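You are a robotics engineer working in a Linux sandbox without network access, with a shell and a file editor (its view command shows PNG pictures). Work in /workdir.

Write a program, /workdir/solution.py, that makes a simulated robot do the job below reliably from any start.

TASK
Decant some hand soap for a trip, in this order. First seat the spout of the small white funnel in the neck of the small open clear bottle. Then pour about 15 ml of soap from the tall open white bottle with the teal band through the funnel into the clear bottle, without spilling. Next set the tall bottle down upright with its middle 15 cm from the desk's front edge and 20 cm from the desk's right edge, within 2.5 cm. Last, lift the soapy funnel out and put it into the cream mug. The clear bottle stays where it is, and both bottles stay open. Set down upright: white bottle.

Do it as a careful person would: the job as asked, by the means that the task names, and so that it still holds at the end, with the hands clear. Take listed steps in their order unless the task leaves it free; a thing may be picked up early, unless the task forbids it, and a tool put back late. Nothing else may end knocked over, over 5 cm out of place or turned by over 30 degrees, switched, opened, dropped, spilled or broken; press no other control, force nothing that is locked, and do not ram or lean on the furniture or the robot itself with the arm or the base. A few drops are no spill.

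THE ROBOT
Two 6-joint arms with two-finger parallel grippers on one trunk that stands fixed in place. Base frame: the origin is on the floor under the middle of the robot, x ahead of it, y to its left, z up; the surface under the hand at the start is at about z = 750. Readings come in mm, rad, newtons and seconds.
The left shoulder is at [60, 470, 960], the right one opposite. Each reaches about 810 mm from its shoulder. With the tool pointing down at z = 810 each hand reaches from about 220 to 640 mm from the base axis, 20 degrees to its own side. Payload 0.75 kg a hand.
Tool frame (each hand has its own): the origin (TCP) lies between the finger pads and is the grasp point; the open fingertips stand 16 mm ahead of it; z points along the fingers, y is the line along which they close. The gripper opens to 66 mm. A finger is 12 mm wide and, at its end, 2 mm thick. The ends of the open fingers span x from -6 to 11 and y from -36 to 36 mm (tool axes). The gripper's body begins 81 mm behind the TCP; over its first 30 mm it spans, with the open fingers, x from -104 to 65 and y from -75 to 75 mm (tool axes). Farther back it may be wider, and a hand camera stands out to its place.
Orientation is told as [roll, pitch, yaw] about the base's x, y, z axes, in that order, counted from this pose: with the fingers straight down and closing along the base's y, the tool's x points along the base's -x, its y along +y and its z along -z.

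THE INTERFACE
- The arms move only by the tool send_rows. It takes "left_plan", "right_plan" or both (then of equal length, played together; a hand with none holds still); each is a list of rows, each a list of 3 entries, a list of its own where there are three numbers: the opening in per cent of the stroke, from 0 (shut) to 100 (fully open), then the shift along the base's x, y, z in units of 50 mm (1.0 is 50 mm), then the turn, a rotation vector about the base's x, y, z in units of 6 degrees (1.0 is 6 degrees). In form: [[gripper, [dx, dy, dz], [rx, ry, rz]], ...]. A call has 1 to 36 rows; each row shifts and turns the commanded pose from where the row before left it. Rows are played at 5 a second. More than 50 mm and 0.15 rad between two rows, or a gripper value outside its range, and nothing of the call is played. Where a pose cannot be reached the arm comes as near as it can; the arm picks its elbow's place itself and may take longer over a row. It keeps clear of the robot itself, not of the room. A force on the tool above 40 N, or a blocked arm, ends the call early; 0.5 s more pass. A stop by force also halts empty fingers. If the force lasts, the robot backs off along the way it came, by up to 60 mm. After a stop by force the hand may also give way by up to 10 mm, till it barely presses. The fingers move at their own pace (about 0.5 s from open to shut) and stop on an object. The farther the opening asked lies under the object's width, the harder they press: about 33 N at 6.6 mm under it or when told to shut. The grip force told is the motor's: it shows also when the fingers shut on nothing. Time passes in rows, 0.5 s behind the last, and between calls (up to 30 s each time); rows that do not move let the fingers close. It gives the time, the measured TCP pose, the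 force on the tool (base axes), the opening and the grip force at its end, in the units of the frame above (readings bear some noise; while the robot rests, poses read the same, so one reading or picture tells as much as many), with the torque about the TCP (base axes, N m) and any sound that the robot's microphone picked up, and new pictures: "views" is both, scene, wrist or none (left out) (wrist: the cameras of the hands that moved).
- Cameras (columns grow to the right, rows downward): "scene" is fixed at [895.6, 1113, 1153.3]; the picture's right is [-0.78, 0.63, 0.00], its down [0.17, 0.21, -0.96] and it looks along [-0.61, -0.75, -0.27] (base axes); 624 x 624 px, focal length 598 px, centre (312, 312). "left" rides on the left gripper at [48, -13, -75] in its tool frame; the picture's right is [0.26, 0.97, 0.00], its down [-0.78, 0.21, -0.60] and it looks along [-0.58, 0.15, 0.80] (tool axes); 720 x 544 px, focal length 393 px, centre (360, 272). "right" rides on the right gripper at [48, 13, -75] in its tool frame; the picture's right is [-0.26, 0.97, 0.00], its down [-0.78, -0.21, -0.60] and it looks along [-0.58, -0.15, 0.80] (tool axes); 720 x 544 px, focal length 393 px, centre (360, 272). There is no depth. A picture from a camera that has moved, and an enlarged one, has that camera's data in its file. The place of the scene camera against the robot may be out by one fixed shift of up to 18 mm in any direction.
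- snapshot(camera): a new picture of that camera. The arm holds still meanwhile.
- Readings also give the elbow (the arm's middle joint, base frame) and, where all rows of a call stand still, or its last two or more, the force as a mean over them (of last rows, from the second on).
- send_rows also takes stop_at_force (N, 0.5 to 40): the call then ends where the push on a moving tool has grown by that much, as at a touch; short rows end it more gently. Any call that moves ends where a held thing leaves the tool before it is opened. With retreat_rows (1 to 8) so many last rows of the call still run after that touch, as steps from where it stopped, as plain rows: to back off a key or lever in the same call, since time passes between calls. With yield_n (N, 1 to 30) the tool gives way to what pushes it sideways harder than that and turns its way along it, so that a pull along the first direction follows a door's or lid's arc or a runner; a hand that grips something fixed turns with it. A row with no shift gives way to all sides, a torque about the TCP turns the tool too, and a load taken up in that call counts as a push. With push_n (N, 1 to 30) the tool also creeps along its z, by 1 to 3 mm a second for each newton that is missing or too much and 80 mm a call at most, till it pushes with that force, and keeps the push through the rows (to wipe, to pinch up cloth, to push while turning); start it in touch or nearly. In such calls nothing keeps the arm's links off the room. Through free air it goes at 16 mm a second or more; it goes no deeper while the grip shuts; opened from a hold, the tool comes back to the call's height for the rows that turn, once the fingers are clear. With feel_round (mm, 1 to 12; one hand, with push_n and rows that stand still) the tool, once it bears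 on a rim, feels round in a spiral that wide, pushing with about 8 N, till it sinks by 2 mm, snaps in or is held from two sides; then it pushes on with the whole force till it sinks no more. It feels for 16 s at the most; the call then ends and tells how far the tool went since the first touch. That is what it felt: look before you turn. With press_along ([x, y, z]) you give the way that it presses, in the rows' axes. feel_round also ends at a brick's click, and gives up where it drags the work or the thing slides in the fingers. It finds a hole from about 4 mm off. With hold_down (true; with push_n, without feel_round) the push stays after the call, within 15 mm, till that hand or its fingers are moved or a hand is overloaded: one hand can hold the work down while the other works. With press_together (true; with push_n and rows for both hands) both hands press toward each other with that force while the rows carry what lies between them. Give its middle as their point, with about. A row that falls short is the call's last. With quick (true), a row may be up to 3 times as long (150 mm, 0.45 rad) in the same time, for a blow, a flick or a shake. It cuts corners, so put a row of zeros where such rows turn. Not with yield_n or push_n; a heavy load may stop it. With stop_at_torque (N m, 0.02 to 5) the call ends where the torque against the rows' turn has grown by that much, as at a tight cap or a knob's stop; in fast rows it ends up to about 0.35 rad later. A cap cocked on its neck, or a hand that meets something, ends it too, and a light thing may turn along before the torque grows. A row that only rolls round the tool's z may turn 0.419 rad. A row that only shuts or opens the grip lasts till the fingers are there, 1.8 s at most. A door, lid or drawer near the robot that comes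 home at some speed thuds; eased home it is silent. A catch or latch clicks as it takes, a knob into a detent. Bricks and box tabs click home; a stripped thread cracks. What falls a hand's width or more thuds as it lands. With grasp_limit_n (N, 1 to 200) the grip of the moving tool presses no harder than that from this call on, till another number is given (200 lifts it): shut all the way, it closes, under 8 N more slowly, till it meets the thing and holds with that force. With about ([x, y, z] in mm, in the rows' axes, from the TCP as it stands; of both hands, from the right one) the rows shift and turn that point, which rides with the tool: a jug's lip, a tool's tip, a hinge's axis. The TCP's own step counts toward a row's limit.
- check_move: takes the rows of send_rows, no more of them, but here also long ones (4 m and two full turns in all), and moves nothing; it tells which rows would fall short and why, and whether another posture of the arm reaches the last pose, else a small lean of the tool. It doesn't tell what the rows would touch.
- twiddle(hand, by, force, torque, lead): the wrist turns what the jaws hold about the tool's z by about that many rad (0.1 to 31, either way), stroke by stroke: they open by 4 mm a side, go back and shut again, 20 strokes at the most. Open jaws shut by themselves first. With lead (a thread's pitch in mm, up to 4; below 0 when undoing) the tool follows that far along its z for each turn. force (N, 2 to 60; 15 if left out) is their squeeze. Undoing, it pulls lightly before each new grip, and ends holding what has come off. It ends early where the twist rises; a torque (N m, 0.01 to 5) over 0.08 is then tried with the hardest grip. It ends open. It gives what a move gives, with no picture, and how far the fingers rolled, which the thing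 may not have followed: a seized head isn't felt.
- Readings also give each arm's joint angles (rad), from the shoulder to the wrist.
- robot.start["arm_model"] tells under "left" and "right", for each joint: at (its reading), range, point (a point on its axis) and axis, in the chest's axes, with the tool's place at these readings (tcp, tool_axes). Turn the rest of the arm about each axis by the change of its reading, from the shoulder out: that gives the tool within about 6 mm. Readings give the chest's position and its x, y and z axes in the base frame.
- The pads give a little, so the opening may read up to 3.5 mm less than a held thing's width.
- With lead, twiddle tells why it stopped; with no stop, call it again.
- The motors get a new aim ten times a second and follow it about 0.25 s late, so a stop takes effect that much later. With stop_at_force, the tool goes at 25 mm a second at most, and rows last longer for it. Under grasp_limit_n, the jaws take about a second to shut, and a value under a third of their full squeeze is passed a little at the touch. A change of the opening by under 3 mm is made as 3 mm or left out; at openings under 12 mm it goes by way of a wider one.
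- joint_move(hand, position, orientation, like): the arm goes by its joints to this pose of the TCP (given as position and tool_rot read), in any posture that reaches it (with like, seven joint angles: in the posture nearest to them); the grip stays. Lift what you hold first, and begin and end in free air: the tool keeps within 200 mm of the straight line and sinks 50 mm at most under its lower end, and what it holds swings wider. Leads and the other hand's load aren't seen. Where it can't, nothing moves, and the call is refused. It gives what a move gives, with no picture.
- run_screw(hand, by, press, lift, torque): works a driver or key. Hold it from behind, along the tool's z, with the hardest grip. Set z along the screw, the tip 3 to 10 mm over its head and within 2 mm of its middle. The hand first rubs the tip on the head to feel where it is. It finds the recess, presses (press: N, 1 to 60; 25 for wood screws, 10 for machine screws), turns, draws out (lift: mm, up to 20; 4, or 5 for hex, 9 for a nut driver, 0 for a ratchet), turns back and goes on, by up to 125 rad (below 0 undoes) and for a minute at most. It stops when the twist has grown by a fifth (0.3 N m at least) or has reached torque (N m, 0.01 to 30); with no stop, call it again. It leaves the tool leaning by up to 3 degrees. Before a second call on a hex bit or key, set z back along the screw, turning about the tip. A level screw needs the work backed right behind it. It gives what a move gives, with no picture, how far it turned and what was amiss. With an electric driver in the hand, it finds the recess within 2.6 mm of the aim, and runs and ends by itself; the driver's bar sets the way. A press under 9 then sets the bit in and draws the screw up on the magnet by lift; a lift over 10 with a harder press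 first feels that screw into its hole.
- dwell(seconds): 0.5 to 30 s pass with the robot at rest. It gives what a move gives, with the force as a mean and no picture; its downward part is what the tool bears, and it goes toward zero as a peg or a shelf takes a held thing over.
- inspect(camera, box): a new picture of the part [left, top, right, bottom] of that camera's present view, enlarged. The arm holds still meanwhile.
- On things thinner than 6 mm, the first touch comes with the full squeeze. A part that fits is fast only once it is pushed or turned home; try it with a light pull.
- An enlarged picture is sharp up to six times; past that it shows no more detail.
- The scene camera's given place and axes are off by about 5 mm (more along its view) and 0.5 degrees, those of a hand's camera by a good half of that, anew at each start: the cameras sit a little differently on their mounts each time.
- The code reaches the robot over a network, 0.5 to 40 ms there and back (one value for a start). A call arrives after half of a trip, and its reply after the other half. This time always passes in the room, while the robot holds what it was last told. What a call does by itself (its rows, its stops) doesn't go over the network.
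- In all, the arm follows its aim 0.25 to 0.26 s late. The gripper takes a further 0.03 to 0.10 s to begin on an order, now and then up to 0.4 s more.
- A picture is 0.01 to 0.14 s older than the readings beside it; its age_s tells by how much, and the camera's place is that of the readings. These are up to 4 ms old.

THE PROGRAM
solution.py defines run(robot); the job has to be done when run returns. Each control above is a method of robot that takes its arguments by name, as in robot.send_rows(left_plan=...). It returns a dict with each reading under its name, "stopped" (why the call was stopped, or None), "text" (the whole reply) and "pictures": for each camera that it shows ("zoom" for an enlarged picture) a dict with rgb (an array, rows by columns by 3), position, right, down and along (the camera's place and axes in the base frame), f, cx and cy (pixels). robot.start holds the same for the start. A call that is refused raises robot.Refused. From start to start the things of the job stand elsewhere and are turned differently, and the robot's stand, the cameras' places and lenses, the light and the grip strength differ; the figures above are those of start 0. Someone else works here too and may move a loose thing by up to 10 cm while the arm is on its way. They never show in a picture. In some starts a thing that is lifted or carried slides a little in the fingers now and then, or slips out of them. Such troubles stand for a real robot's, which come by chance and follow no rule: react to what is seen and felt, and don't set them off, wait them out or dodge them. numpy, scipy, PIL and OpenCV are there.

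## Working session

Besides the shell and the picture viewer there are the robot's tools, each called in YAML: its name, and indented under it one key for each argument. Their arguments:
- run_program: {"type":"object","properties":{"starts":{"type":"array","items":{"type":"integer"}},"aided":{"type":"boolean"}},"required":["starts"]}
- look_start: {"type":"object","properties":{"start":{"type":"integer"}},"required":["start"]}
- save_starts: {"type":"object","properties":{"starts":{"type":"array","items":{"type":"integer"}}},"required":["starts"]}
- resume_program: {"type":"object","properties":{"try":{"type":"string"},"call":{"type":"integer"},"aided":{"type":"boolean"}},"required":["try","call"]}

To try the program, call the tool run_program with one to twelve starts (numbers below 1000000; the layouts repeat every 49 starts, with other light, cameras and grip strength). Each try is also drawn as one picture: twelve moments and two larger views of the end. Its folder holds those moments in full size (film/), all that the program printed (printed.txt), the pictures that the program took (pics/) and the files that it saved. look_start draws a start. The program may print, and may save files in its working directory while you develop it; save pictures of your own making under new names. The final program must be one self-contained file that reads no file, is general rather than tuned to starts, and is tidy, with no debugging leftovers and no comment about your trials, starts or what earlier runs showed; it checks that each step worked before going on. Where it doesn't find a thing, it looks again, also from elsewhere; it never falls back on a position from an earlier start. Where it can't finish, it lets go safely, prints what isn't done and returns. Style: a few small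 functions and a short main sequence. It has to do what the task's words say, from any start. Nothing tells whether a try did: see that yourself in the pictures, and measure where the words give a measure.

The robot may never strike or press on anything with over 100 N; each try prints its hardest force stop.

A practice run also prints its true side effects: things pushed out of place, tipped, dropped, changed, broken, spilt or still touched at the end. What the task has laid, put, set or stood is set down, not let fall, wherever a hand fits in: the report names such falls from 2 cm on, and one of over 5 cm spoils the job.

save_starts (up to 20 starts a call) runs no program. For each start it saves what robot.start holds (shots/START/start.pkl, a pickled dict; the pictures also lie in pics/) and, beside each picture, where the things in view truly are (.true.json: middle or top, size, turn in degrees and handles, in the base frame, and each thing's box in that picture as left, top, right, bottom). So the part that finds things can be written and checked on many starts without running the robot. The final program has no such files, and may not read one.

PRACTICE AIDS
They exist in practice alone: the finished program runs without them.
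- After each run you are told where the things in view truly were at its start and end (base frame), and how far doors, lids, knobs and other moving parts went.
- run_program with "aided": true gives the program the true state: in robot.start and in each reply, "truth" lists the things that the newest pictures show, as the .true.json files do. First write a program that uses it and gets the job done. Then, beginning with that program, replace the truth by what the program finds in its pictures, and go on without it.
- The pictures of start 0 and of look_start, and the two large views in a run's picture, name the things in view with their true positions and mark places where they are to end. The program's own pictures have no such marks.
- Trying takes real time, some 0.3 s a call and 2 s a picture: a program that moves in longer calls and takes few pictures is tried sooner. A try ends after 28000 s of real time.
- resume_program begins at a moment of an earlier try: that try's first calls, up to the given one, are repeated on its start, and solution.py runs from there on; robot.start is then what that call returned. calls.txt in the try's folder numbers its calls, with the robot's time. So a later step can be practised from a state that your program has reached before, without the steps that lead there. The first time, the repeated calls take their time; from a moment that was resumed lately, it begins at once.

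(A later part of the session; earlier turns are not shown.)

```bash
cd /workdir; cat src/d_room.py
```

```text
# ---------------------------------------------------------------- the room

# Tool poses (x, y, z, yaw, lean) of the left arm that overlook the desk; the right arm mirrors them. It waits in the last.
SURVEY = [(300, 90, 1050, -35, -12), (380, 120, 1060, -110, 0), (410, 280, 1070, -70, 8), (330, 270, 1080, 25, -18),
          (400, 430, 1080, -115, -10), (250, 400, 1090, -35, 0)]
BESIDE_STAND = (300, 620, 1080, 112, 0)
YAWS = np.arange(-180.0, 180, 10)
LYING = np.radians(69)  # the tilt of the funnel when it lies on its side
BAND, NECK = 55.0, 171.5  # the heights at which the funnel and the tall bottle are gripped
FIRST_TILT, LAST_TILT = 65, 112  # between these, the tall bottle starts to pour
MOUTH, SEATED = 78.0, 52.0  # the clear bottle's height, and that of the spout's tip when the funnel sits in it


class Room:
    """The arms and the known places of the things; plans ways between them and looks at them."""

    def __init__(self, robot):
        self.robot, self.places, self.origins, self.corner = robot, {}, {}, None
        self.poured, self.tilt, self.stowed = 0.0, FIRST_TILT, False
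        self.left, self.right = self.arms = Arm(robot, 'left'), Arm(robot, 'right')
        self.right.other, self.left.other = self.arms

    def holder(self, shape):
        return next((arm for arm in self.arms if arm.holds is shape), None)

    def clearance(self, arm, balls, skip=()):
        """Least gap between balls and the desk, the stand, the things, the other arm and the desk's crowded back."""
        other = arm.other
        centres, (x, _, z, radius) = balls[..., :3], np.moveaxis(balls, -1, 0)
        back = self.places[CLEAR][0, 3] if CLEAR in self.places else -np.inf
        gaps = [z - DESK, np.maximum(x - STAND_FRONT, z - STAND_TOP), np.maximum(back + 70 - x, z - DESK - 105),
                np.maximum(back + 150 - x, z - DESK - 210)]
        for shape, place in self.places.items():
            if shape not in skip:
                local = carry(np.linalg.inv(place), centres)
                gaps += [np.hypot(np.maximum(length(local[..., :2] - [out, 0]) - r, 0),
                                  np.maximum(np.abs(local[..., 2] - h / 2) - h / 2, 0)) for r, h, out in shape.bulk]
        if other not in skip:
            gaps += [length(centres - ball[:3]) - ball[3] - 10 for q in (other.q, *other.claim) for ball in other.balls(q)]
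        return (np.min(gaps, 0) - radius).min(-1)

    def margin(self, arm, paths, skip=()):
        """How much room paths of tool poses (..., steps, 4, 4) leave, to things and to the arm's limits."""
        q = arm.joints(paths)
        steady = np.fmin(27 * q[..., 2] - 7, 75 * q[..., 4] - 5)  # a stretched elbow or a straight wrist moves coarsely
        comfort = np.fmin(20 + 100 * arm.ease(q), steady)
        room = np.minimum(self.clearance(arm, arm.balls(q, arm.holds not in skip), skip), comfort).min(-1)
        return np.where(np.all(np.abs(np.diff(q, axis=-2)) < 0.8, (-1, -2)), room, -99)

    def travel(self, arm, goal, skip=()):
        """Go to a tool pose by the shortest of many ways that leaves room."""
        end = arm.joints(goal)
        if arm.ease(end) < -0.15:
            raise Trouble(f'the {arm.hand} arm does not reach')
        rng = np.random.default_rng(0)
        detours = (rng.normal(size=(160, 2, 6)) * [0.3, 0.25, 0.3, 0, 0, 0] + [0, -0.4, 0.15, 0, 0, 0]) * np.linspace(0, 1.3, 160)[:, None, None]
        vias = arm.q + rng.uniform([0, 0.7], [0.3, 1], (160, 2))[..., None] * (end - arm.q) + detours
        vias = vias[(arm.ease(vias).min(1) > 0) | (np.arange(160) == 0)]
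        ways = np.stack(np.broadcast_arrays(arm.q, vias[:, 0], vias[:, 1], end), 1)
        q = np.linspace(ways[:, :-1], ways[:, 1:], 14, axis=2)
        gaps, spans = self.clearance(arm, arm.balls(q), skip), length(np.diff(ways, axis=1)[..., :3])
        best = np.argmin(np.sum(spans * (1 + np.mean(np.maximum(35 - gaps, 0) ** 2, -1) / 10), 1))
        if gaps[best].min() < min(gaps[best, 0, 0], gaps[best, -1, -1], 10) - 5:
            raise Trouble(f'the {arm.hand} arm has no free way')
        arm.glide(ways[best])

    def ferry(self, arm, goal, skip=()):
        """Go to a tool pose in straight lines, across at the lowest height that leaves room."""
        for lift in range(0, 161, 20):
            way = [arm.pose, raised(arm.pose, lift), raised(goal, lift), goal]
            gap = min(self.margin(arm, np.array(way[::3])[:, None], skip).min() - 3, 12)
            if self.margin(arm, np.vstack([between(a, b, 10) for a, b in zip(way, way[1:])]), skip) > gap:
                for frame in way[1:] if lift else [goal]:
                    arm.move(frame, 14)
                return
        raise Trouble(f'the {arm.hand} arm has no free way')

    def park(self, arm, shift=0, post=SURVEY[-1]):
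        x, y, z, yaw, lean = post
        self.travel(arm, pose([x + shift, y * arm.side, z], tool((yaw + shift / 2) * arm.side, lean)))

    def viewpoint(self, arm, target, distance, elevation, cost=lambda yaw: 0):
        """Take a camera to where it has a free sight of a point."""
        yaw, rise, span, off = combinations(YAWS, elevation + np.array([-13, -5, 0, 6, 14]), distance * 1.2 ** np.arange(6), (19, 34))
        axes = tool(yaw, 90 - rise - off)
        sight = np.einsum('nij,nj->ni', axes @ arm.mount[:3, :3], spin(X, np.radians(36.5 - off))[..., 2])
        frames = pose(target - span[:, None] * sight - axes @ arm.mount[:3, 3], axes)
        line = target - sight[:, None] * np.linspace(50, span - 30, 20, axis=1)[..., None]
        free = self.clearance(arm, np.concatenate([line, np.zeros_like(line[..., :1])], -1), [CLEAR, FUNNEL])
        room = self.margin(arm, frames[:, None])
        worth = np.minimum(np.minimum(room, free + 5), 30) - 60 * (free < 3) - (rise - elevation) ** 2 / 10 - 25 * span / distance
        possible = (room > 8) & (free > -12)
        best = np.argmax(np.where(possible, worth - cost(yaw), -np.inf))
        if not possible[best]:
            raise Trouble(f'the {arm.hand} camera has no place to look from')
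        note('viewpoint', arm.hand, yaw[best], rise[best], span[best], off[best], room[best], free[best])
        self.travel(arm, frames[best])
        arm.settle()
        return yaw[best]

    def look(self, arm, points=None, spread=0):
        """A new picture of a hand camera, enlarged round some points if given."""
        if points is None:
            reply = self.robot.snapshot(camera=arm.hand)
        else:
            whole = View(self.robot.start['pictures'][arm.hand], arm)
            pixels, size = whole.project(points), np.array(whole.free.shape[::-1])
            border = 10 + 2 * spread * whole.f / length(points - whole.eye).min()
            box = np.r_[np.clip(pixels.min(0) - border, 0, size - 100), np.clip(pixels.max(0) + border, 100, size)]
            reply = self.robot.inspect(camera=arm.hand, box=box.astype(int).tolist())
        picture = reply['pictures'][arm.hand if points is None else 'zoom']
        arm.locate(picture_pose(picture) @ np.linalg.inv(arm.told_mount))
        return View(picture, arm)

    def place_of(self, shape):
        holder = self.holder(shape)
        return holder.pose @ holder.held if holder else self.places[shape]

    def see(self, arm, shape, spread, lean=0.01, least=0.3):
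        """Correct the place of a thing, held or not, with an arm's camera."""
        guess, holder = self.place_of(shape), self.holder(shape)
        view, top = self.look(arm, skin(shape, guess), spread), carry(guess, UP * shape.profile[-1][1])
        for *centre, radius in holder.balls(holder.q, False) if holder is arm.other else ():
            if length(centre - view.eye) < length(top - view.eye) - 15:
                view.hide(centre + radius * heading(np.arange(0, 360, 30)) @ view.camera[:3, :3].T)
        place, score = locate([view], shape, guess, spread, lean)
        note('see', arm.hand, shape.name, place, score)
        if score < least:
            raise Trouble(f'the {shape.name} is not where it was')
        if holder:
            holder.held = np.linalg.inv(holder.pose) @ place
        else:
            self.places[shape] = place
        return place


def resting_places(room, shape):
    """Batches of poses in which a thing may be, the usual ones first."""
    x, y = combinations(range(180, 660, 4), range(-380, 540, 4))
    standing = pose(np.c_[x, y, np.full_like(x, DESK)])
    yield np.concatenate([standing, raised(standing, SEATED)]) if shape is FUNNEL and CLEAR in room.places else standing
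    if shape is FUNNEL:
        x, y, yaw = combinations(range(180, 660, 6), range(-380, 540, 6), range(0, 360, 15))
        lying = pose(np.c_[x, y, np.full_like(x, DESK + 24)], spin(UP, np.radians(yaw)) @ spin(Y, LYING)) @ pose(-54 * UP)
        yield np.concatenate([lying, pose(lying[::24, :3, 3] * [1, 1, 0] + (DESK + 58) * UP, DOWN)])


def confirm(room, shape, place):
    """Whether a thing is at a place, by an enlarged look from above."""
    arms = [arm for arm in room.arms if not arm.holds]
    arm, room.places[shape] = min(arms, key=lambda arm: length(arm.shoulder - place[:3, 3])), place
    try:
        room.viewpoint(arm, carry(place, UP * shape.profile[-1][1] / 2), 330, 55)
        room.see(arm, shape, 6, 0.01 if tilt_of(place) < 1 else 0.1, least=0.36)
    except Trouble:
        del room.places[shape]
    room.park(arm)
    return shape in room.places


def find(room, views, shape):
    """Search views for a thing and note its place; look again at doubtful ones. A funnel in the air marks the clear bottle."""
    if shape is CLEAR and FUNNEL in room.places and room.places[FUNNEL][2, 3] > DESK + 30 and tilt_of(room.places[FUNNEL]) < 14:
        room.places[CLEAR] = pose(np.r_[room.places[FUNNEL][:2, 3], DESK])
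        return True
    found = []
    for places in resting_places(room, shape):
        found = sorted([*found, *search(views, shape, places, count=3)], key=lambda pair: -pair[1])
        note('search', shape.name, *found[0], found[1][1])
        if found[0][1] > 0.28:
            room.places[shape] = found[0][0]
            return True
    return any(confirm(room, shape, place) for place, score in found[:4] if score > 0.1)


def find_corner(room, views, shift):
    """Note the desk's front right corner. The front edge is taken beside the robot's stand, which may hide it elsewhere."""
    room.park(room.left, shift, BESIDE_STAND)
    front, sharp = desk_edge([room.look(room.left)], 0, np.arange(60, 340, 2.0), np.arange(660, 860, 2.0))
    room.park(room.left)
    right, sharp_too = desk_edge(views, 1, np.arange(-600, -200, 2.0), front + np.arange(60, 240, 2.0))
    note('corner', front, right, sharp, sharp_too)
    if min(sharp, sharp_too) > 0.3:
        room.corner = np.array([front, right, DESK])


def overlook(room, shift):
    """Views of the desk from all posts of the free hands."""
    for arm in room.arms[::-1]:
        room.park(arm)
    for arm, post in itertools.product([arm for arm in room.arms if not arm.holds], SURVEY):
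        room.park(arm, shift, post)
        yield room.look(arm)


def survey(room):
    """Look over the desk, from further places till all things are found. The first time, calibrate the arms."""
    views, missing = [], [shape for shape in (TALL, MUG, FUNNEL, CLEAR) if not room.holder(shape)]
    for shift in (0, 40, -35):
        views += overlook(room, shift)
        if not room.left.offset.any():
            note('calibration', calibrate(room.arms, views), *[np.degrees(arm.offset) for arm in room.arms])
        if room.corner is None:
            find_corner(room, views, shift)
        while missing and find(room, views, missing[0]):
            shape = missing.pop(0)
            for view in views if shape in (TALL, MUG) else ():
                view.hide(skin(shape, room.places[shape]))
            if shape is MUG:
                room.places[MUG] = turn_to_handle(views, room.places[MUG])
        if room.corner is not None and (not missing or (missing[0] is FUNNEL and room.poured and look_into_mug(room))):
            return
    raise Trouble('cannot find the ' + (missing[0].name if missing else "desk's corner"))


def look_into_mug(room):
    """Whether the funnel lies in the mug: the floor of an empty mug shows no sharp edges."""
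    room.park(room.right)
    room.viewpoint(room.left, carry(room.places[MUG], 60 * UP), 200, 82, lambda yaw: abs(yaw + 90) / 30)
    mug = room.see(room.left, MUG, 5)
    view = room.look(room.left, skin(MUG, mug))
    floor = np.multiply.outer(np.sqrt(np.linspace(0, 1, 25)), 24 * heading(np.arange(0, 360, 4))) + 8 * UP
    edges = np.percentile(sample(np.abs(edge_directions(view, 2)), view.project(carry(mug, floor))), 95)
    note('mug floor', edges)
    room.stowed = edges > 0.42
    return room.stowed
```

```bash
cd /workdir; cat src/e_steps.py | head -330
```

```text
# ---------------------------------------------------------------- handling

def grips(height, yaw, lean, ahead):
    """Tool poses in a thing's frame that put the middle of the fingers, so far ahead of the TCP, on its axis."""
    return pose(height * UP, tool(yaw, lean)) @ pose([-3.5, 0, -ahead])


def comings(frames):
    """For tool poses at a thing, the paths that come in along the fingers and leave upward."""
    return np.stack([raised(backed(frames, 70), 15), backed(frames, 70), backed(frames, 35), frames, raised(frames, 55)], -3)


def pick(room, arm, shape, grip, width, squeeze):
    """Steer the open hand to a grip on a thing, looking again at each stage, and close it."""
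    room.travel(arm, comings(room.places[shape] @ grip)[0])
    standing = tilt_of(room.places[shape]) < 3
    for distance, spread in ((70, 8), (40, 5), (18, 4), (0, 3), (0, 2)):
        place = room.see(arm, shape, spread, 0.01 if standing else spread / 80)
        arm.move(backed(place @ grip, distance), 10, within=4 if distance else 1.2)
    held = np.linalg.inv(arm.pose) @ place
    arm.set_opening(0, squeeze)
    note('shut', arm.opening, held)
    if abs(arm.opening - width) > 4:
        raise Trouble(f'the fingers missed the {shape.name}')
    arm.holds, arm.held, arm.width = shape, held, arm.opening
    if place[2, 3] < DESK + 20:
        room.origins[shape] = place[:3, 3]
    del room.places[shape]
    arm.move(raised(arm.pose, 30 if shape is TALL else 40), 5)
    room.see(arm, shape, 3, 0.04)


def release(room, arm, away, wide=True):
    """Let go of what an arm holds and go to a pose clear of it."""
    room.places[arm.holds], arm.holds = arm.pose @ arm.held, None
    arm.set_opening(arm.opening + 6)
    if wide:
        arm.set_opening(OPEN)
    arm.move(away, 10)
    arm.set_opening(OPEN)


def upright(room, arm, point, turns, skip=()):
    """Of some turns (degrees from the arm's own heading), the roomiest tool pose that stands the held thing on a point."""
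    yaws = np.radians(turns + bearing(point - arm.shoulder) - yaw_of(np.linalg.inv(arm.held)))
    frames = pose(point, spin(UP, yaws)) @ np.linalg.inv(arm.held)
    return frames[np.argmax(np.minimum(room.margin(arm, comings(frames), [arm.holds, *skip]), 25) - np.abs(turns) / 30)]


def stand(room, arm, point):
    """Stand what an arm holds on the desk."""
    turns = np.arange(-90, -29, 5) if arm.holds is TALL else YAWS
    room.ferry(arm, raised(upright(room, arm, np.r_[point[:2], DESK], turns), 28))
    with suppress(Trouble):
        room.see(arm, arm.holds, 4, 0.05)
    arm.move(levelled(arm.pose @ arm.held, np.r_[point[:2], DESK + 20]) @ np.linalg.inv(arm.held), 8, within=3)
    arm.move(raised(arm.pose, -27), 3)
    release(room, arm, raised(backed(arm.pose, 70), 10))


def pick_funnel(room, target, leans, tilt, lean_wanted, ahead):
    """Take the funnel with the arm and grip that leave most room, here and over a target thing: there the tool may
    lean by so many degrees, and the funnel tilt by so many."""
    yaw, lean = np.meshgrid(YAWS, np.arange(-80.0, 91, 5))
    choices, options = grips(BAND, yaw, lean, ahead), []
    for arm in room.arms:
        skip = [FUNNEL, arm.other]
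        here = room.margin(arm, comings(room.places[FUNNEL] @ choices), skip + [CLEAR] * is_seated(room))
        there = room.margin(arm, comings(raised(room.places[target], SEATED) @ choices), skip + [target])
        there = maximum_filter1d(np.where(np.abs(lean) <= leans, there, -99).max(1), 2 * tilt // 5 + 1, mode='nearest')
        space = np.minimum(np.minimum(here, there[:, None]), 25)
        worth = 9 * np.log(np.maximum(space + 2, 0.01)) + here / 10 - 0.08 * np.abs(lean - lean_wanted) - 3 * (lean < 10) + arm.side
        options.append((worth.max(), space.flat[worth.argmax()], worth.argmax(), arm.side, arm))
    _, space, best, _, arm = max(options)
    note('funnel grip', arm.hand, yaw.flat[best], lean.flat[best], space)
    if space < 0:
        raise Trouble('the funnel is out of reach')
    room.park(arm.other)
    pick(room, arm, FUNNEL, choices.reshape(-1, 4, 4)[best], 51, 12)
    return arm


def is_seated(room):
    if FUNNEL not in room.places:
        return False
    miss = carry(np.linalg.inv(room.places[CLEAR]), room.places[FUNNEL][:3, 3]) - SEATED * UP
    return bool(length(miss[:2]) < 14 and abs(miss[2]) < 11 and tilt_of(room.places[FUNNEL]) < 14)


# ---------------------------------------------------------------- step 1: the funnel into the neck

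def sight_neck(room, arm):
    """The clear bottle's mouth, from two views of the other arm that the funnel's tip ties together."""
    other, views, errors, yaws = arm.other, [], [], []

    def cost(yaw):
        if not yaws:
            return (yaw / 10) ** 2 + 25 * np.exp(-((yaw - yaw_of(arm.pose)) / 30) ** 2)
        return abs(yaw - yaws[0] - 90 * arm.side) / 6 + 100 * np.cos(np.radians(yaw - yaws[0])) ** 4
    for _ in range(2):
        yaws.append(room.viewpoint(other, carry(room.places[CLEAR], MOUTH * UP), 210, 33, cost))
        views.append(room.look(other, skin(CLEAR, room.places[CLEAR]), 7))
        room.see(other, FUNNEL, 7, 0.02)
        errors.append(arm.pose[:3, :3] @ arm.held[:3, 3])
    views[0].place(errors[1] - errors[0])
    place = locate(views, CLEAR, room.places[CLEAR], 7, 0.012)[0]
    place, score = best_of(fit(views, CLEAR, place @ pose(axes=spin(UP, turn)), 3, 0.012) for turn in range(6))
    note('neck', place, score, errors[1] - errors[0])
    if score < 0.3:
        raise Trouble('the clear bottle is not where it was')
    room.places[CLEAR] = place
    return carry(place, MOUTH * UP)


def track_tip(room, arm):
    """The tip of the held funnel: across the other camera's view as it is seen, along that view as the joints tell."""
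    guess, seen = room.place_of(FUNNEL)[:3, 3], room.see(arm.other, FUNNEL, 2.5)
    sight = unit(guess - (arm.other.pose @ arm.other.mount)[:3, 3])
    arm.held = np.linalg.inv(arm.pose) @ pose(sight * np.clip((guess - seen[:3, 3]) @ sight, -1.5, 1.5)) @ seen
    return room.place_of(FUNNEL)[:3, 3]


def lower_spout(room, arm, mouth):
    """Steer the spout over the mouth and dip it in; where it lands on the rim, lift it and try again."""
    tip, dip, out = room.place_of(FUNNEL)[:3, 3], 0, mouth - arm.shoulder
    drift = out[:2] * out[2] / length(out[:2]) ** 2  # of a dip, for each mm
    for step in itertools.count():
        height = tip[2] - mouth[2]
        aside = (tip - mouth)[:2] + drift * np.clip(height + 1, 0, 5)
        note('miss', aside, height, dip)
        if height < -17 or (step > 24 and height > -2.5):
            return height < -17
        if height < -2.5:
            arm.nudge(tip, np.r_[-0.65 * aside, -min(height + 21, 7)])
            dip = 0
        elif dip or (height < 5.5 and length(aside) < 0.9):
            dip = -dip or height + 7
            arm.dip(tip, dip)
            dip = max(dip, 0)
        else:
            arm.nudge(tip, np.r_[-0.65 * aside, 0 if 1.5 < height < 4.5 else -min(height - 4, 7)])
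        last, tip = tip, track_tip(room, arm)
        if height < -2.5 and last[2] - tip[2] < 1:
            return False


def seat_funnel(room):
    if is_seated(room):
        return
    arm = room.holder(FUNNEL) or pick_funnel(room, CLEAR, 90, 0, 45, 9)
    seat = carry(room.places[CLEAR], SEATED * UP)
    room.travel(arm, raised(upright(room, arm, seat, YAWS, [CLEAR, arm.other]), 66))
    for _ in range(3):
        arm.move(levelled(room.see(arm, FUNNEL, 4, 0.08), seat + 44 * UP) @ np.linalg.inv(arm.held), 6, within=3)
        arm.settle()
        if lower_spout(room, arm, sight_neck(room, arm)):
            break
        arm.move(raised(arm.pose, 25), 5)
    else:
        raise Trouble('the spout does not go into the neck')
    release(room, arm, backed(arm.pose, 60))
    check_seat(room, arm.other)


def check_seat(room, arm):
    room.see(arm, CLEAR, 4)
    room.see(arm, FUNNEL, 4, 0.04)
    if not is_seated(room):
        raise Trouble('the funnel does not sit in the neck')


# ---------------------------------------------------------------- step 2: pouring

DOSE = 15.0  # ml
FLOOR, RISE = 1.7, 1.84  # the clear bottle's inner floor, and the height of a millilitre in it


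def pick_tall(room):
    """Take the tall bottle by its neck, from the side."""
    arm, yaw = room.right, np.arange(-60.0, 71, 5)
    choices = grips(NECK, yaw, 85, 8)
    space = np.minimum(room.margin(arm, comings(room.places[TALL] @ choices), [TALL]), 25)
    best = np.argmax(space - np.abs(yaw - 10) / 10)
    note('tall grip', yaw[best], space[best])
    if space[best] < 3:
        raise Trouble('the tall bottle is out of reach')
    pick(room, arm, TALL, choices[best], 27, 200)
    return arm


def rolled(frame, degrees):
    return frame @ pose(axes=spin(-UP, np.radians(degrees)))


def lip_of(arm):
    """The point of the held tall bottle that it pours over, in its own frame."""
    return 13.5 * unit(arm.held[1, :3] * [1, 1, 0]) + 180 * UP


def tipped(room, arm, yaw, tilts):
    """Tool poses that tip the held tall bottle toward a heading (degrees); at the end only the wrist rolls."""
    lip, tilts = lip_of(arm), np.asarray(tilts, float)
    facing = pose(axes=spin(-UP, np.radians(bearing(lip)))) @ pose(-lip)
    level = pose(carry(room.places[FUNNEL], 58 * UP) + 38 * UP - 3 * heading(yaw), spin(UP, np.radians(yaw)) @ spin(Y, np.pi / 2))
    away = np.multiply.outer(np.maximum(60 - tilts, 0), 0.9 * UP - 1.3 * heading(yaw))
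    return pose(away) @ rolled(level @ facing @ np.linalg.inv(arm.held), tilts - 90)


def soap_level(view, earlier, place, amount):
    """Millilitres in the clear bottle: how far up its far wall is tinted since an earlier view of a known amount."""
    heights, away = np.arange(FLOOR + amount * RISE, 55, 0.25), -carry(np.linalg.inv(place), view.eye)
    arc = 11 * heading(bearing(away) + np.r_[-60:-14:5, 15:61:5])
    now, then = (sample(v.light, v.project(carry(place, arc + heights[:, None, None] * UP))) + 12 for v in (view, earlier))
    tint = np.median(np.log(now / then) @ [-0.5, 1, -0.5], 1)
    return amount + np.argmax(np.r_[0, np.cumsum(np.minimum(tint, 0.12) - 0.04)]) * 0.25 / RISE


def check_grip(room, arm):
    """The neck of the tall bottle has to sit deep in the fingers."""
    room.see(arm, TALL, 4, 0.05)
    note('grip', carry(arm.held, NECK * UP))
    if carry(arm.held, NECK * UP)[0] > 8:
        raise Trouble('the tall bottle has slid in the fingers')


def aim_lip(room, arm, wanted):
    """Bring the lip of the tall bottle to where a tool pose should have it, as the left camera sees it."""
    for _ in range(6):
        view = room.look(room.left, skin(FUNNEL, raised(room.places[FUNNEL], 60)), 10)
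        place, score = locate([view], TALL, room.place_of(TALL), 6, 0.03)
        shift = carry(wanted @ arm.held, lip_of(arm)) - carry(place, lip_of(arm))
        note('lip', carry(place, lip_of(arm)) - carry(room.places[FUNNEL], 58 * UP), shift, tilt_of(place), score)
        if score < 0.25:
            break
        if length(shift) < 4:
            return
        arm.move(pose(shift) @ arm.pose, 3)
        arm.settle()
    raise Trouble('the lip of the tall bottle does not get over the funnel')


def trickle(room, arm):
    """Dip the tall bottle again and again, farther or less far by what came, till the clear bottle holds the dose."""
    bottle, start, step = skin(CLEAR, room.places[CLEAR]), room.poured, 0
    earlier = room.look(room.left, bottle)
    while room.poured < DOSE - 1:
        if room.tilt > LAST_TILT:
            raise Trouble('no more soap comes')
        check_grip(room, arm)
        arm.trace(rolled(arm.pose, step + np.array([3, 6, 6, 6, 6, 3, 0])), rest=29 if room.poured else 10)
        room.tilt, view = room.tilt + step, room.look(room.left, bottle)
        came = max(soap_level(view, earlier, room.places[CLEAR], start) - room.poured, 0)
        note('dip', room.tilt, tilt_of(arm.pose @ arm.held), came, room.poured + came)
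        if room.poured + came < start + 0.4:
            earlier, step = view, 1.5
        else:
            room.poured += came
            step = min(0.9 * (np.sqrt(np.clip(DOSE - room.poured, 0, 4)) - np.sqrt(came)), 0.7) + 0.06 * came


def prepare_pour(room, arm):
    """Choose the heading to pour toward and take the left camera to where it sees the funnel and the clear bottle."""
    yaws, tilts = np.arange(60.0, 141, 5), range(0, 111, 22)
    space = np.array([room.margin(arm, tipped(room, arm, yaw, tilts), [FUNNEL, room.left]) for yaw in yaws])
    yaw = yaws[np.argmax(np.minimum(space, 12) - np.abs(yaws - 100) / 10)]
    note('plan pour', yaw, space.max())
    if space.max() < 0:
        raise Trouble('no room to pour')
    arm.claim = arm.joints(tipped(room, arm, yaw, tilts))
    room.viewpoint(room.left, carry(room.places[CLEAR], 90 * UP), 230, 33, lambda facing: abs(facing + 65) / 3)
    arm.claim = ()
    check_seat(room, room.left)
    return yaw


def pour(room):
    if room.poured >= DOSE - 1:
        return
    seat_funnel(room)
    room.park(room.left)
    arm = pick_tall(room)
    yaw = prepare_pour(room, arm)
    room.ferry(arm, tipped(room, arm, yaw, 0))
    check_grip(room, arm)
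    room.tilt = max(room.tilt - 5, FIRST_TILT)
    try:
        arm.trace(pose(12 * (UP - heading(yaw))) @ tipped(room, arm, yaw, np.linspace(5, room.tilt, 16)))
        arm.settle()
        check_seat(room, room.left)
        aim_lip(room, arm, tipped(room, arm, yaw, room.tilt))
        trickle(room, arm)
    finally:
        if arm.holds:
            back = tipped(room, arm, yaw, np.r_[tilt_of(arm.pose @ arm.held):0:-6, 0])
            arm.trace(pose(arm.pose[:3, 3] - back[0, :3, 3]) @ back)


# ---------------------------------------------------------------- steps 3 and 4: putting away

def set_down(room):
    arm, goal = room.right, room.corner + [150, 200, 0]
    room.park(room.left)
    if not arm.holds and length(room.places[TALL][:2, 3] - goal[:2]) > 14:
        pick_tall(room)
    if arm.holds:
        stand(room, arm, goal)
        if length(room.see(arm, TALL, 5, 0.02)[:2, 3] - goal[:2]) > 14:
            raise Trouble('the tall bottle stands off its place')
        arm.move(raised(arm.pose, 60))


def over_mug(room, arm, yaw, lean):
    """Tool poses that hold the middle of the funnel's band at the middle of the mug's rim."""
    return pose(carry(room.places[MUG], 95 * UP), tool(yaw, lean)) @ pose(-carry(arm.held, BAND * UP))


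def stow_funnel(room):
    if room.stowed:
        return
    arm = room.holder(FUNNEL) or pick_funnel(room, MUG, 50, 20, 10, 11)
    yaw, lean = combinations(YAWS, range(-50, 51, 5))
    frames = over_mug(room, arm, yaw, lean)
    tilt = tilt_of(frames @ arm.held)
    space = np.minimum(room.margin(arm, np.stack([raised(frames, 80), frames], 1), [MUG, arm.other]), 20)
    best = np.argmax(space - 0.3 * np.abs(lean) - 0.2 * tilt - 3 * np.maximum(tilt - 22, 0) - 5 * length(frames[:, :3, 1] - arm.pose[:3, 1]))
    note('plan mug', yaw[best], lean[best], tilt[best], space[best])
    room.travel(arm, raised(frames[best], 80))
    arm.claim = arm.joints(frames[best][None])
    room.viewpoint(arm.other, carry(room.places[MUG], 95 * UP), 250, 40)
```

```bash
cd /workdir; cat src/e_steps.py | tail -n +331; cat src/f_main.py; cat dev/debug.py
```

```text
    arm.claim = ()
    for height, spread in ((70, 8), (35, 4), (-6 + abs(lean[best]) / 6, 3)):
        room.see(arm.other, MUG, spread)
        room.see(arm.other, FUNNEL, spread)
        arm.move(raised(over_mug(room, arm, yaw[best], lean[best]), height), 6, within=1.5)
    release(room, arm, raised(arm.pose, 70), wide=False)
    if not look_into_mug(room):
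        raise Trouble('the funnel is not in the mug')


# ---------------------------------------------------------------- the job

def get_clear(room):
    """Stand the tall bottle back if it is held, and lift the hands off the things."""
    for arm in room.arms:
        arm.claim = ()
        if arm.holds is TALL:
            stand(room, arm, room.origins[TALL])
        if not arm.holds:
            arm.set_opening(OPEN)
        if arm.pose[2, 3] < DESK + 220:
            with suppress(Trouble):
                arm.move(raised(arm.pose, 50), 10)


def persist(room, step):
    """Do a step; after trouble, start it again from a new look. Tell whether it got done."""
    for attempt in range(8):
        try:
            if attempt or not room.places:
                get_clear(room)
                survey(room)
            step(room)
            note('DONE', step.__name__)
            return True
        except (Trouble, room.robot.Refused) as trouble:
            print(f'{step.__name__}: {trouble}')
            note('TROUBLE', step.__name__, trouble)
    return False


def withdraw(room):
    """Put down what the hands still hold and take them away."""
    for arm in room.arms:
        with suppress(Trouble, room.robot.Refused):
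            if arm.holds:
                stand(room, arm, room.origins[arm.holds])
            room.park(arm)


def run(robot):
    room, steps = Room(robot), [seat_funnel, pour, set_down, stow_funnel]
    while steps and persist(room, steps[0]):
        steps.pop(0)
    withdraw(room)
    print('not done: ' + ', '.join(step.__name__ for step in steps) if steps else f'done, {room.poured:.0f} ml poured')
import pickle,time as _time
np.set_printoptions(precision=1,suppress=True,linewidth=200)
LOG=[]; TRUTH={}; CALLS=[0]
def note(*a):
    def f(v):
        if isinstance(v,np.ndarray) and v.shape==(4,4): return f'{v[:3,3]} ax{(100*v[:2,2])}' + (' z%.2f'%v[2,2] if v[2,2]<.9 else '')
        return f'{v:.2f}' if isinstance(v,(float,np.floating)) else str(v)
    if ROOM and a[0] in ('DONE','neck','TROUBLE','plan pour','plan mug','funnel grip','mark'): STATES[CALLS[0]]=pickle.dumps(state(ROOM[0]))
    NOTES.write(f'{CALLS[0]:3d} '+' '.join(map(f,a))+'\n'); NOTES.flush()
NOTES=open('notes.txt','w')
NAMES={'small funnel':'funnel','travel spray bottle':'clear','soap refill bottle':'tall','mug':'mug'}
class Spy:
    def __init__(self,robot): self.r=robot; self.start=robot.start; self.Refused=robot.Refused; self.last=None
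    def __getattr__(self,n):
        def call(**k):
            r=getattr(self.r,n)(**k); CALLS[0]+=1
            if r.get('stopped'): note('STOPPED',r['stopped'])
            if 'left_position' in r: self.reply=r
            for t in r.get('truth') or []:
                if t['name'] in NAMES:
                    v=(t['centre'],t.get('tilt'))
                    if TRUTH.get(t['name'])!=v: note('      true',NAMES[t['name']],*v)
                    TRUTH[t['name']]=v
            return r
        return call
_View=View
class View(_View):
    def __init__(self,picture,arm):
        super().__init__(picture,arm)
        if picture is not arm.robot.start['pictures'][arm.hand]:
            LOG.append(dict(call=CALLS[0],hand=arm.hand,q=self.q,opening=self.opening,offset=arm.offset,mount=arm.mount,holds=arm.holds and arm.holds.name,held=arm.held,pic=dict(picture,rgb=cv2.imencode('.png',picture['rgb'])[1])))
_run=run
PLAYS=[]
_Arm=Arm
class Arm(_Arm):
    def play(self,aims,rest=0,**o):
        q0=self.q
        try: super().play(aims,rest,**o)
        finally: PLAYS.append(dict(call=CALLS[0],hand=self.hand,t=self.robot.reply['time_s'],aim=self.aim,q0=q0,q=self.q,slack=self.slack,n=len(aims),rest=rest,force=self.robot.reply[self.hand+'_ft_force'],j=np.array(self.robot.reply[self.hand+'_joint angles'])[JOINTS]+self.offset,opening=self.opening))
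ROOM=[]; STATES={}
def state(room):
    d={k:v for k,v in vars(room).items() if k not in('robot','arms','left','right','places','origins')}
    for k in('places','origins'): d[k]={s.name:v for s,v in getattr(room,k).items()}
    return d,[{k:(v and v.name if k=='holds' else v) for k,v in vars(a).items() if k not in('robot','other')} for a in room.arms]
_Room=Room
class Room(_Room):
    def __init__(self,robot): super().__init__(robot); ROOM[:]=[self]
def dump(robot):
    pickle.dump(PLAYS,open('plays.pkl','wb')); pickle.dump((robot.start,STATES),open('states.pkl','wb')); pickle.dump(LOG,open('log.pkl','wb'))
def restore(robot,run,call):
    start,states=pickle.load(open(f'/workdir/runs/{run}/states.pkl','rb')); spy=Spy(robot); spy.start=start; CALLS[0]=call
    room=Room(spy); d,arms=pickle.loads(states[call]); S={s.name:s for s in(FUNNEL,CLEAR,TALL,MUG)}
    for k in('places','origins'): d[k]={S[n]:v for n,v in d[k].items()}
    vars(room).update(d)
    for a,v in zip(room.arms,arms): vars(a).update(v); a.holds=a.holds and S[a.holds]
    return room
def run(robot):
    try: _run(Spy(robot))
    finally: dump(robot)
```

```bash
cd /workdir; cat dev/lg.py dev/p13.py dev/cd.py dev/rs.sh dev/sum.sh dev/n.sh; ls runs | tail -40; ls shots | head -80 | tr '\n' ' '
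```

```text
exec(open('/workdir/dev/h1.py').read().split("def calibrated")[0])
def load(run,raw=False):
    s=int(run.split('start')[1].strip('/')); log=pickle.load(open(f'runs/{run}/log.pkl','rb'))
    rb=Fake(s%49); arms=[Arm(rb,'left'),Arm(rb,'right')]; V=[]
    for a in arms:
        l=[l for l in log if l['hand']==a.hand][0 if raw else -1]; a.offset=l['offset']; a.mount=l['mount']
    for l in log:
        a=arms[l['hand']=='right']; a.q=l['q']+a.offset; a.opening=l['opening']
        v=View(dict(l['pic'],rgb=cv2.imdecode(l['pic']['rgb'],1)),a); v.call=l['call']; v.l=l; V.append(v)
    return s,arms,V
exec(open('/workdir/dev/lg.py').read())
s,arms,V=load(sys.argv[1]); cs=list(map(int,sys.argv[2:]))
ims=[cv2.resize(np.clip(v.light[::-1,::-1,::-1]*1.2,0,255).astype(np.uint8),None,fx=.6,fy=.6,interpolation=cv2.INTER_AREA) for c in cs for v in V if v.call==c]
ims+=[0*ims[0]]*(-len(ims)%3 if len(ims)>3 else 0)
cv2.imwrite('dev/m.png',np.vstack([np.hstack(ims[i:i+3]) for i in range(0,len(ims),3)]))
"""Data: object position in the camera frame (from the noted fits) with the true position."""
exec(open('/workdir/dev/lg.py').read())
import re
H={'funnel':29,'clear':39,'tall':90,'mug':47}
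def data(run):
    s=int(run.split('start')[1]); log={l['call']:l for l in pickle.load(open(f'runs/{run}/log.pkl','rb'))}
    rb=Fake(s%49); arms=dict(left=Arm(rb,'left'),right=Arm(rb,'right')); L=layout(s); T={}; out=[]
    lines=[l.split(None,1) for l in open(f'runs/{run}/notes.txt')]; lines.sort(key=lambda l:(int(l[0]),not l[1].startswith('true')))
    for c,t in lines:
        c=int(c); w=t.split(); n=[float(x) for x in re.findall(r'-?\d+\.?\d*',t)]
        if w[0]=='true': T[w[1]]=(np.array(n[:3]),n[3] if len(n)>3 else 0)
        if w[0]=='see' and n[-1]>.42 and c in log and w[2] in T:
            l=log[c]; a=arms[w[1]]; name=w[2]; true,tilt=T[name]
            if tilt>8: continue
            if name=='mug': true=L['mug']+47*UP
            ax=np.array([n[3]/100,n[4]/100,0]); ax[2]=np.sqrt(1-ax@ax)
            cam=a.links(l['q']+l['offset'])[2]@l['mount']; inv=np.linalg.inv(cam); p=np.array(n[:3])+H[name]*ax
            out.append(dict(call=c,hand=w[1],name=name,q=l['q'],p=carry(inv,p),ax=inv[:3,:3]@ax,true=true,tilt=tilt,err=p-true,holds=l['holds'],offset=l['offset'],mount=l['mount']))
    return arms,out
def solve(a,D,extra=None,ne=0):
    q=np.array([d['q'] for d in D]); p=np.array([d['p'] for d in D]); t=np.array([d['true'] for d in D]); ax=np.array([d['ax'] for d in D]); up=np.array([d['tilt']<.5 for d in D])
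    def res(x):
        dq=x[:6]+(extra(a,q,D,x[12:]) if extra else 0)
        cam=a.links(q+dq)[2]@D[0]['mount']@pose(x[9:12]*200,spin(x[6:9]))
        e=np.einsum('nij,nj->ni',cam[:,:3,:3],p)+cam[:,:3,3]-t
        return e,np.einsum('nij,nj->ni',cam[:,:3,:3],ax)[:,:2]*up[:,None]*60
    f=lambda x:np.r_[res(x)[0].ravel(),res(x)[1].ravel(),x[:6]*10,x[6:12]*100,x[12:]*10]
    x=least_squares(f,np.r_[D[0]['offset'],np.zeros(6+ne)],loss='soft_l1',f_scale=1.5).x
    return x,res(x)[0]
def thin(D):
    o=[]
    for d in D:
        if not any(e['name']==d['name'] and np.abs(e['q']-d['q']).max()<.06 for e in o): o.append(d)
    return o
if __name__=='__main__':
  for run in sys.argv[1:]:
    arms,out=data(run)
    for h in arms:
        D=thin([d for d in out if d['hand']==h])
        if len(D)<6: continue
        x,e=solve(arms[h],D); e0=length(np.array([d['err'] for d in D]))
        print(run,h,len(D),'before %.1f max %.1f after %.1f max %.1f'%(e0.mean(),e0.max(),length(e).mean(),length(e).max()),np.degrees(D[0]['offset']),'->',np.degrees(x[:9]),x[9:]*200)
#!/bin/sh
# rs.sh RUN CALL 'python statements using room'
cd /workdir; sh dev/mk.sh; cat >> solution.py <<EOF
def run(robot):
    room=restore(robot,'$1',$2)
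    try:
        $3
    finally: dump(room.robot)
EOF
#!/bin/sh
# one-screen summary of a run
sh /workdir/dev/n.sh $1 | grep -E "corner|calibration|dip|lip|neck|DONE|TROUBLE|plan|grip [lr]|tall grip|STOP|floor" | awk '{if($2=="dip") {if($5>0) printf "(%s %s) ",$4,$5} else printf "%s; ",$0}' | sed 's/\.00//g; s/  */ /g'; echo
sh /workdir/dev/n.sh $1 | grep " see " | awk '{k=$3" "$4; s=$NF+0; if(!(k in a)||s<a[k]) {a[k]=s; c[k]=$1}} END{for(k in a) printf "%s min %s @%s; ",k,a[k],c[k]; print ""}'
echo misses: $(grep -c " miss " /workdir/runs/$1*/notes.txt)
#!/bin/sh
# notes of a run from a call on, compact
awk -v a=${2:-0} -v b=${3:-99999} '$1>=a && $1<=b' /workdir/runs/$1*/notes.txt | sed 's/  */ /g; s/ bottle//; s/\.0\([],]\)/\1/g' | cut -c1-125
035_start1
036_start12
036_start3
037_start3
038_start12
038_start3
039_start12
039_start3
040_start12
041_start12
042_start12
043_start12
044_start0
044_start21
044_start35
044_start5
045_start15
045_start39
045_start5
045_start8
046_start54
046_start61
046_start64
046_start71
046_start72
046_start96
047_start96
048_start50
048_start52
048_start53
048_start57
048_start59
048_start66
048_start70
048_start73
048_start77
048_start81
048_start86
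048_start90
049_start50
0 1 10 11 12 13 14 15 16 17 18 19 2 20 21 22 23 24 25 26 27 28 29 3 30 31 32 33 34 35 36 37 38 39 4 40 41 42 43 44 45 46 47 48 49 5 50 6 7 8 9 98 
```

```bash
cd /workdir; sh dev/n.sh 048_start57 0 60 | cut -c1-170; grep -h "mug floor" runs/*/notes.txt | wc -l; grep "mug floor" runs/*/notes.txt
```

```text
 1 true funnel [425, 14, 779] 0
 1 true clear [492, -100, 789] 0
 1 true tall [389, -206, 840] 0
 1 true mug [398, 211, 797] 0
 30 calibration 4.45 [ 1.2 -0. -0.1 -1.9 -0.1 1.3] [ 0.5 0.4 0.4 -2.2 1.6 1. ]
 33 corner 196.00 -456.00 0.64 0.75
 33 search tall [ 384. -208. 750.] ax[0. 0.] 0.47 0.10
 33 search mug [396. 192. 750.] ax[0. 0.] 0.45 0.09
 33 search funnel [420. 12. 750.] ax[0. 0.] 0.47 0.11
 33 search clear [ 488. -104. 750.] ax[0. 0.] 0.36 0.12
 33 funnel grip right 20.00 45.00 24.86
 36 see right funnel [409.9 9.9 748.7] ax[-0.8 -0.3] 0.57
 38 see right funnel [408.4 9.9 748.8] ax[ 0.4 -0.1] 0.58
 40 see right funnel [409. 9.7 748.4] ax[ 0.2 -0.1] 0.52
 42 see right funnel [410. 10.2 747.9] ax[-0. -0.7] 0.54
 44 see right funnel [409. 9.7 747.7] ax[ 0.9 -0.2] 0.53
 48 true funnel [425, 14, 780] 0
 49 true funnel [426, 14, 780] 1
 49 shut 48.30 [42.1 0.5 47.9] ax[-70.5 -0. ] z-0.71
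 50 true funnel [423, 13, 818] 0
 51 see right funnel [409.9 9.5 786.8] ax[-0.1 0.2] 0.67
 52 true funnel [492, -99, 894] 8
 53 see right funnel [477.3 -98.6 862.7] ax[14. -4.1] 0.63
 54 true funnel [501, -105, 877] 3
 55 true funnel [498, -104, 875] 3
 56 true funnel [497, -105, 872] 3
 56 viewpoint left -50.00 28.00 362.88 34.00 28.13 21.08
 60 see left funnel [ 492.5 -109.3 844.6] ax[ 4.8 -1.5] 0.57
 60 viewpoint left -100.00 28.00 252.00 19.00 16.96 31.19
29
runs/044_start0/notes.txt: 35 mug floor 0.25
runs/044_start0/notes.txt:266 mug floor 0.64
runs/044_start21/notes.txt: 35 mug floor 0.23
runs/044_start21/notes.txt:228 mug floor 0.61
runs/044_start35/notes.txt: 35 mug floor 0.18
runs/044_start35/notes.txt:275 mug floor 0.65
runs/044_start5/notes.txt: 35 mug floor 0.19
runs/045_start15/notes.txt:436 mug floor 0.66
runs/045_start39/notes.txt:276 mug floor 0.59
runs/045_start5/notes.txt:391 mug floor 0.84
runs/045_start8/notes.txt:348 mug floor 0.56
runs/046_start54/notes.txt:261 mug floor 0.56
runs/046_start61/notes.txt:539 mug floor 0.56
runs/046_start64/notes.txt:326 mug floor 0.63
runs/046_start71/notes.txt:468 mug floor 0.64
runs/046_start72/notes.txt:497 mug floor 0.65
runs/046_start96/notes.txt:261 mug floor 0.66
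runs/048_start50/notes.txt:289 mug floor 0.60
runs/048_start52/notes.txt:287 mug floor 0.63
runs/048_start53/notes.txt:395 mug floor 0.29
runs/048_start57/notes.txt:298 mug floor 0.59
runs/048_start59/notes.txt:276 mug floor 0.68
runs/048_start66/notes.txt:416 mug floor 0.58
runs/048_start70/notes.txt:313 mug floor 0.63
runs/048_start73/notes.txt:326 mug floor 0.61
runs/048_start77/notes.txt:260 mug floor 0.62
runs/048_start81/notes.txt:389 mug floor 0.60
runs/048_start86/notes.txt:427 mug floor 0.63
runs/048_start90/notes.txt:414 mug floor 0.65
```

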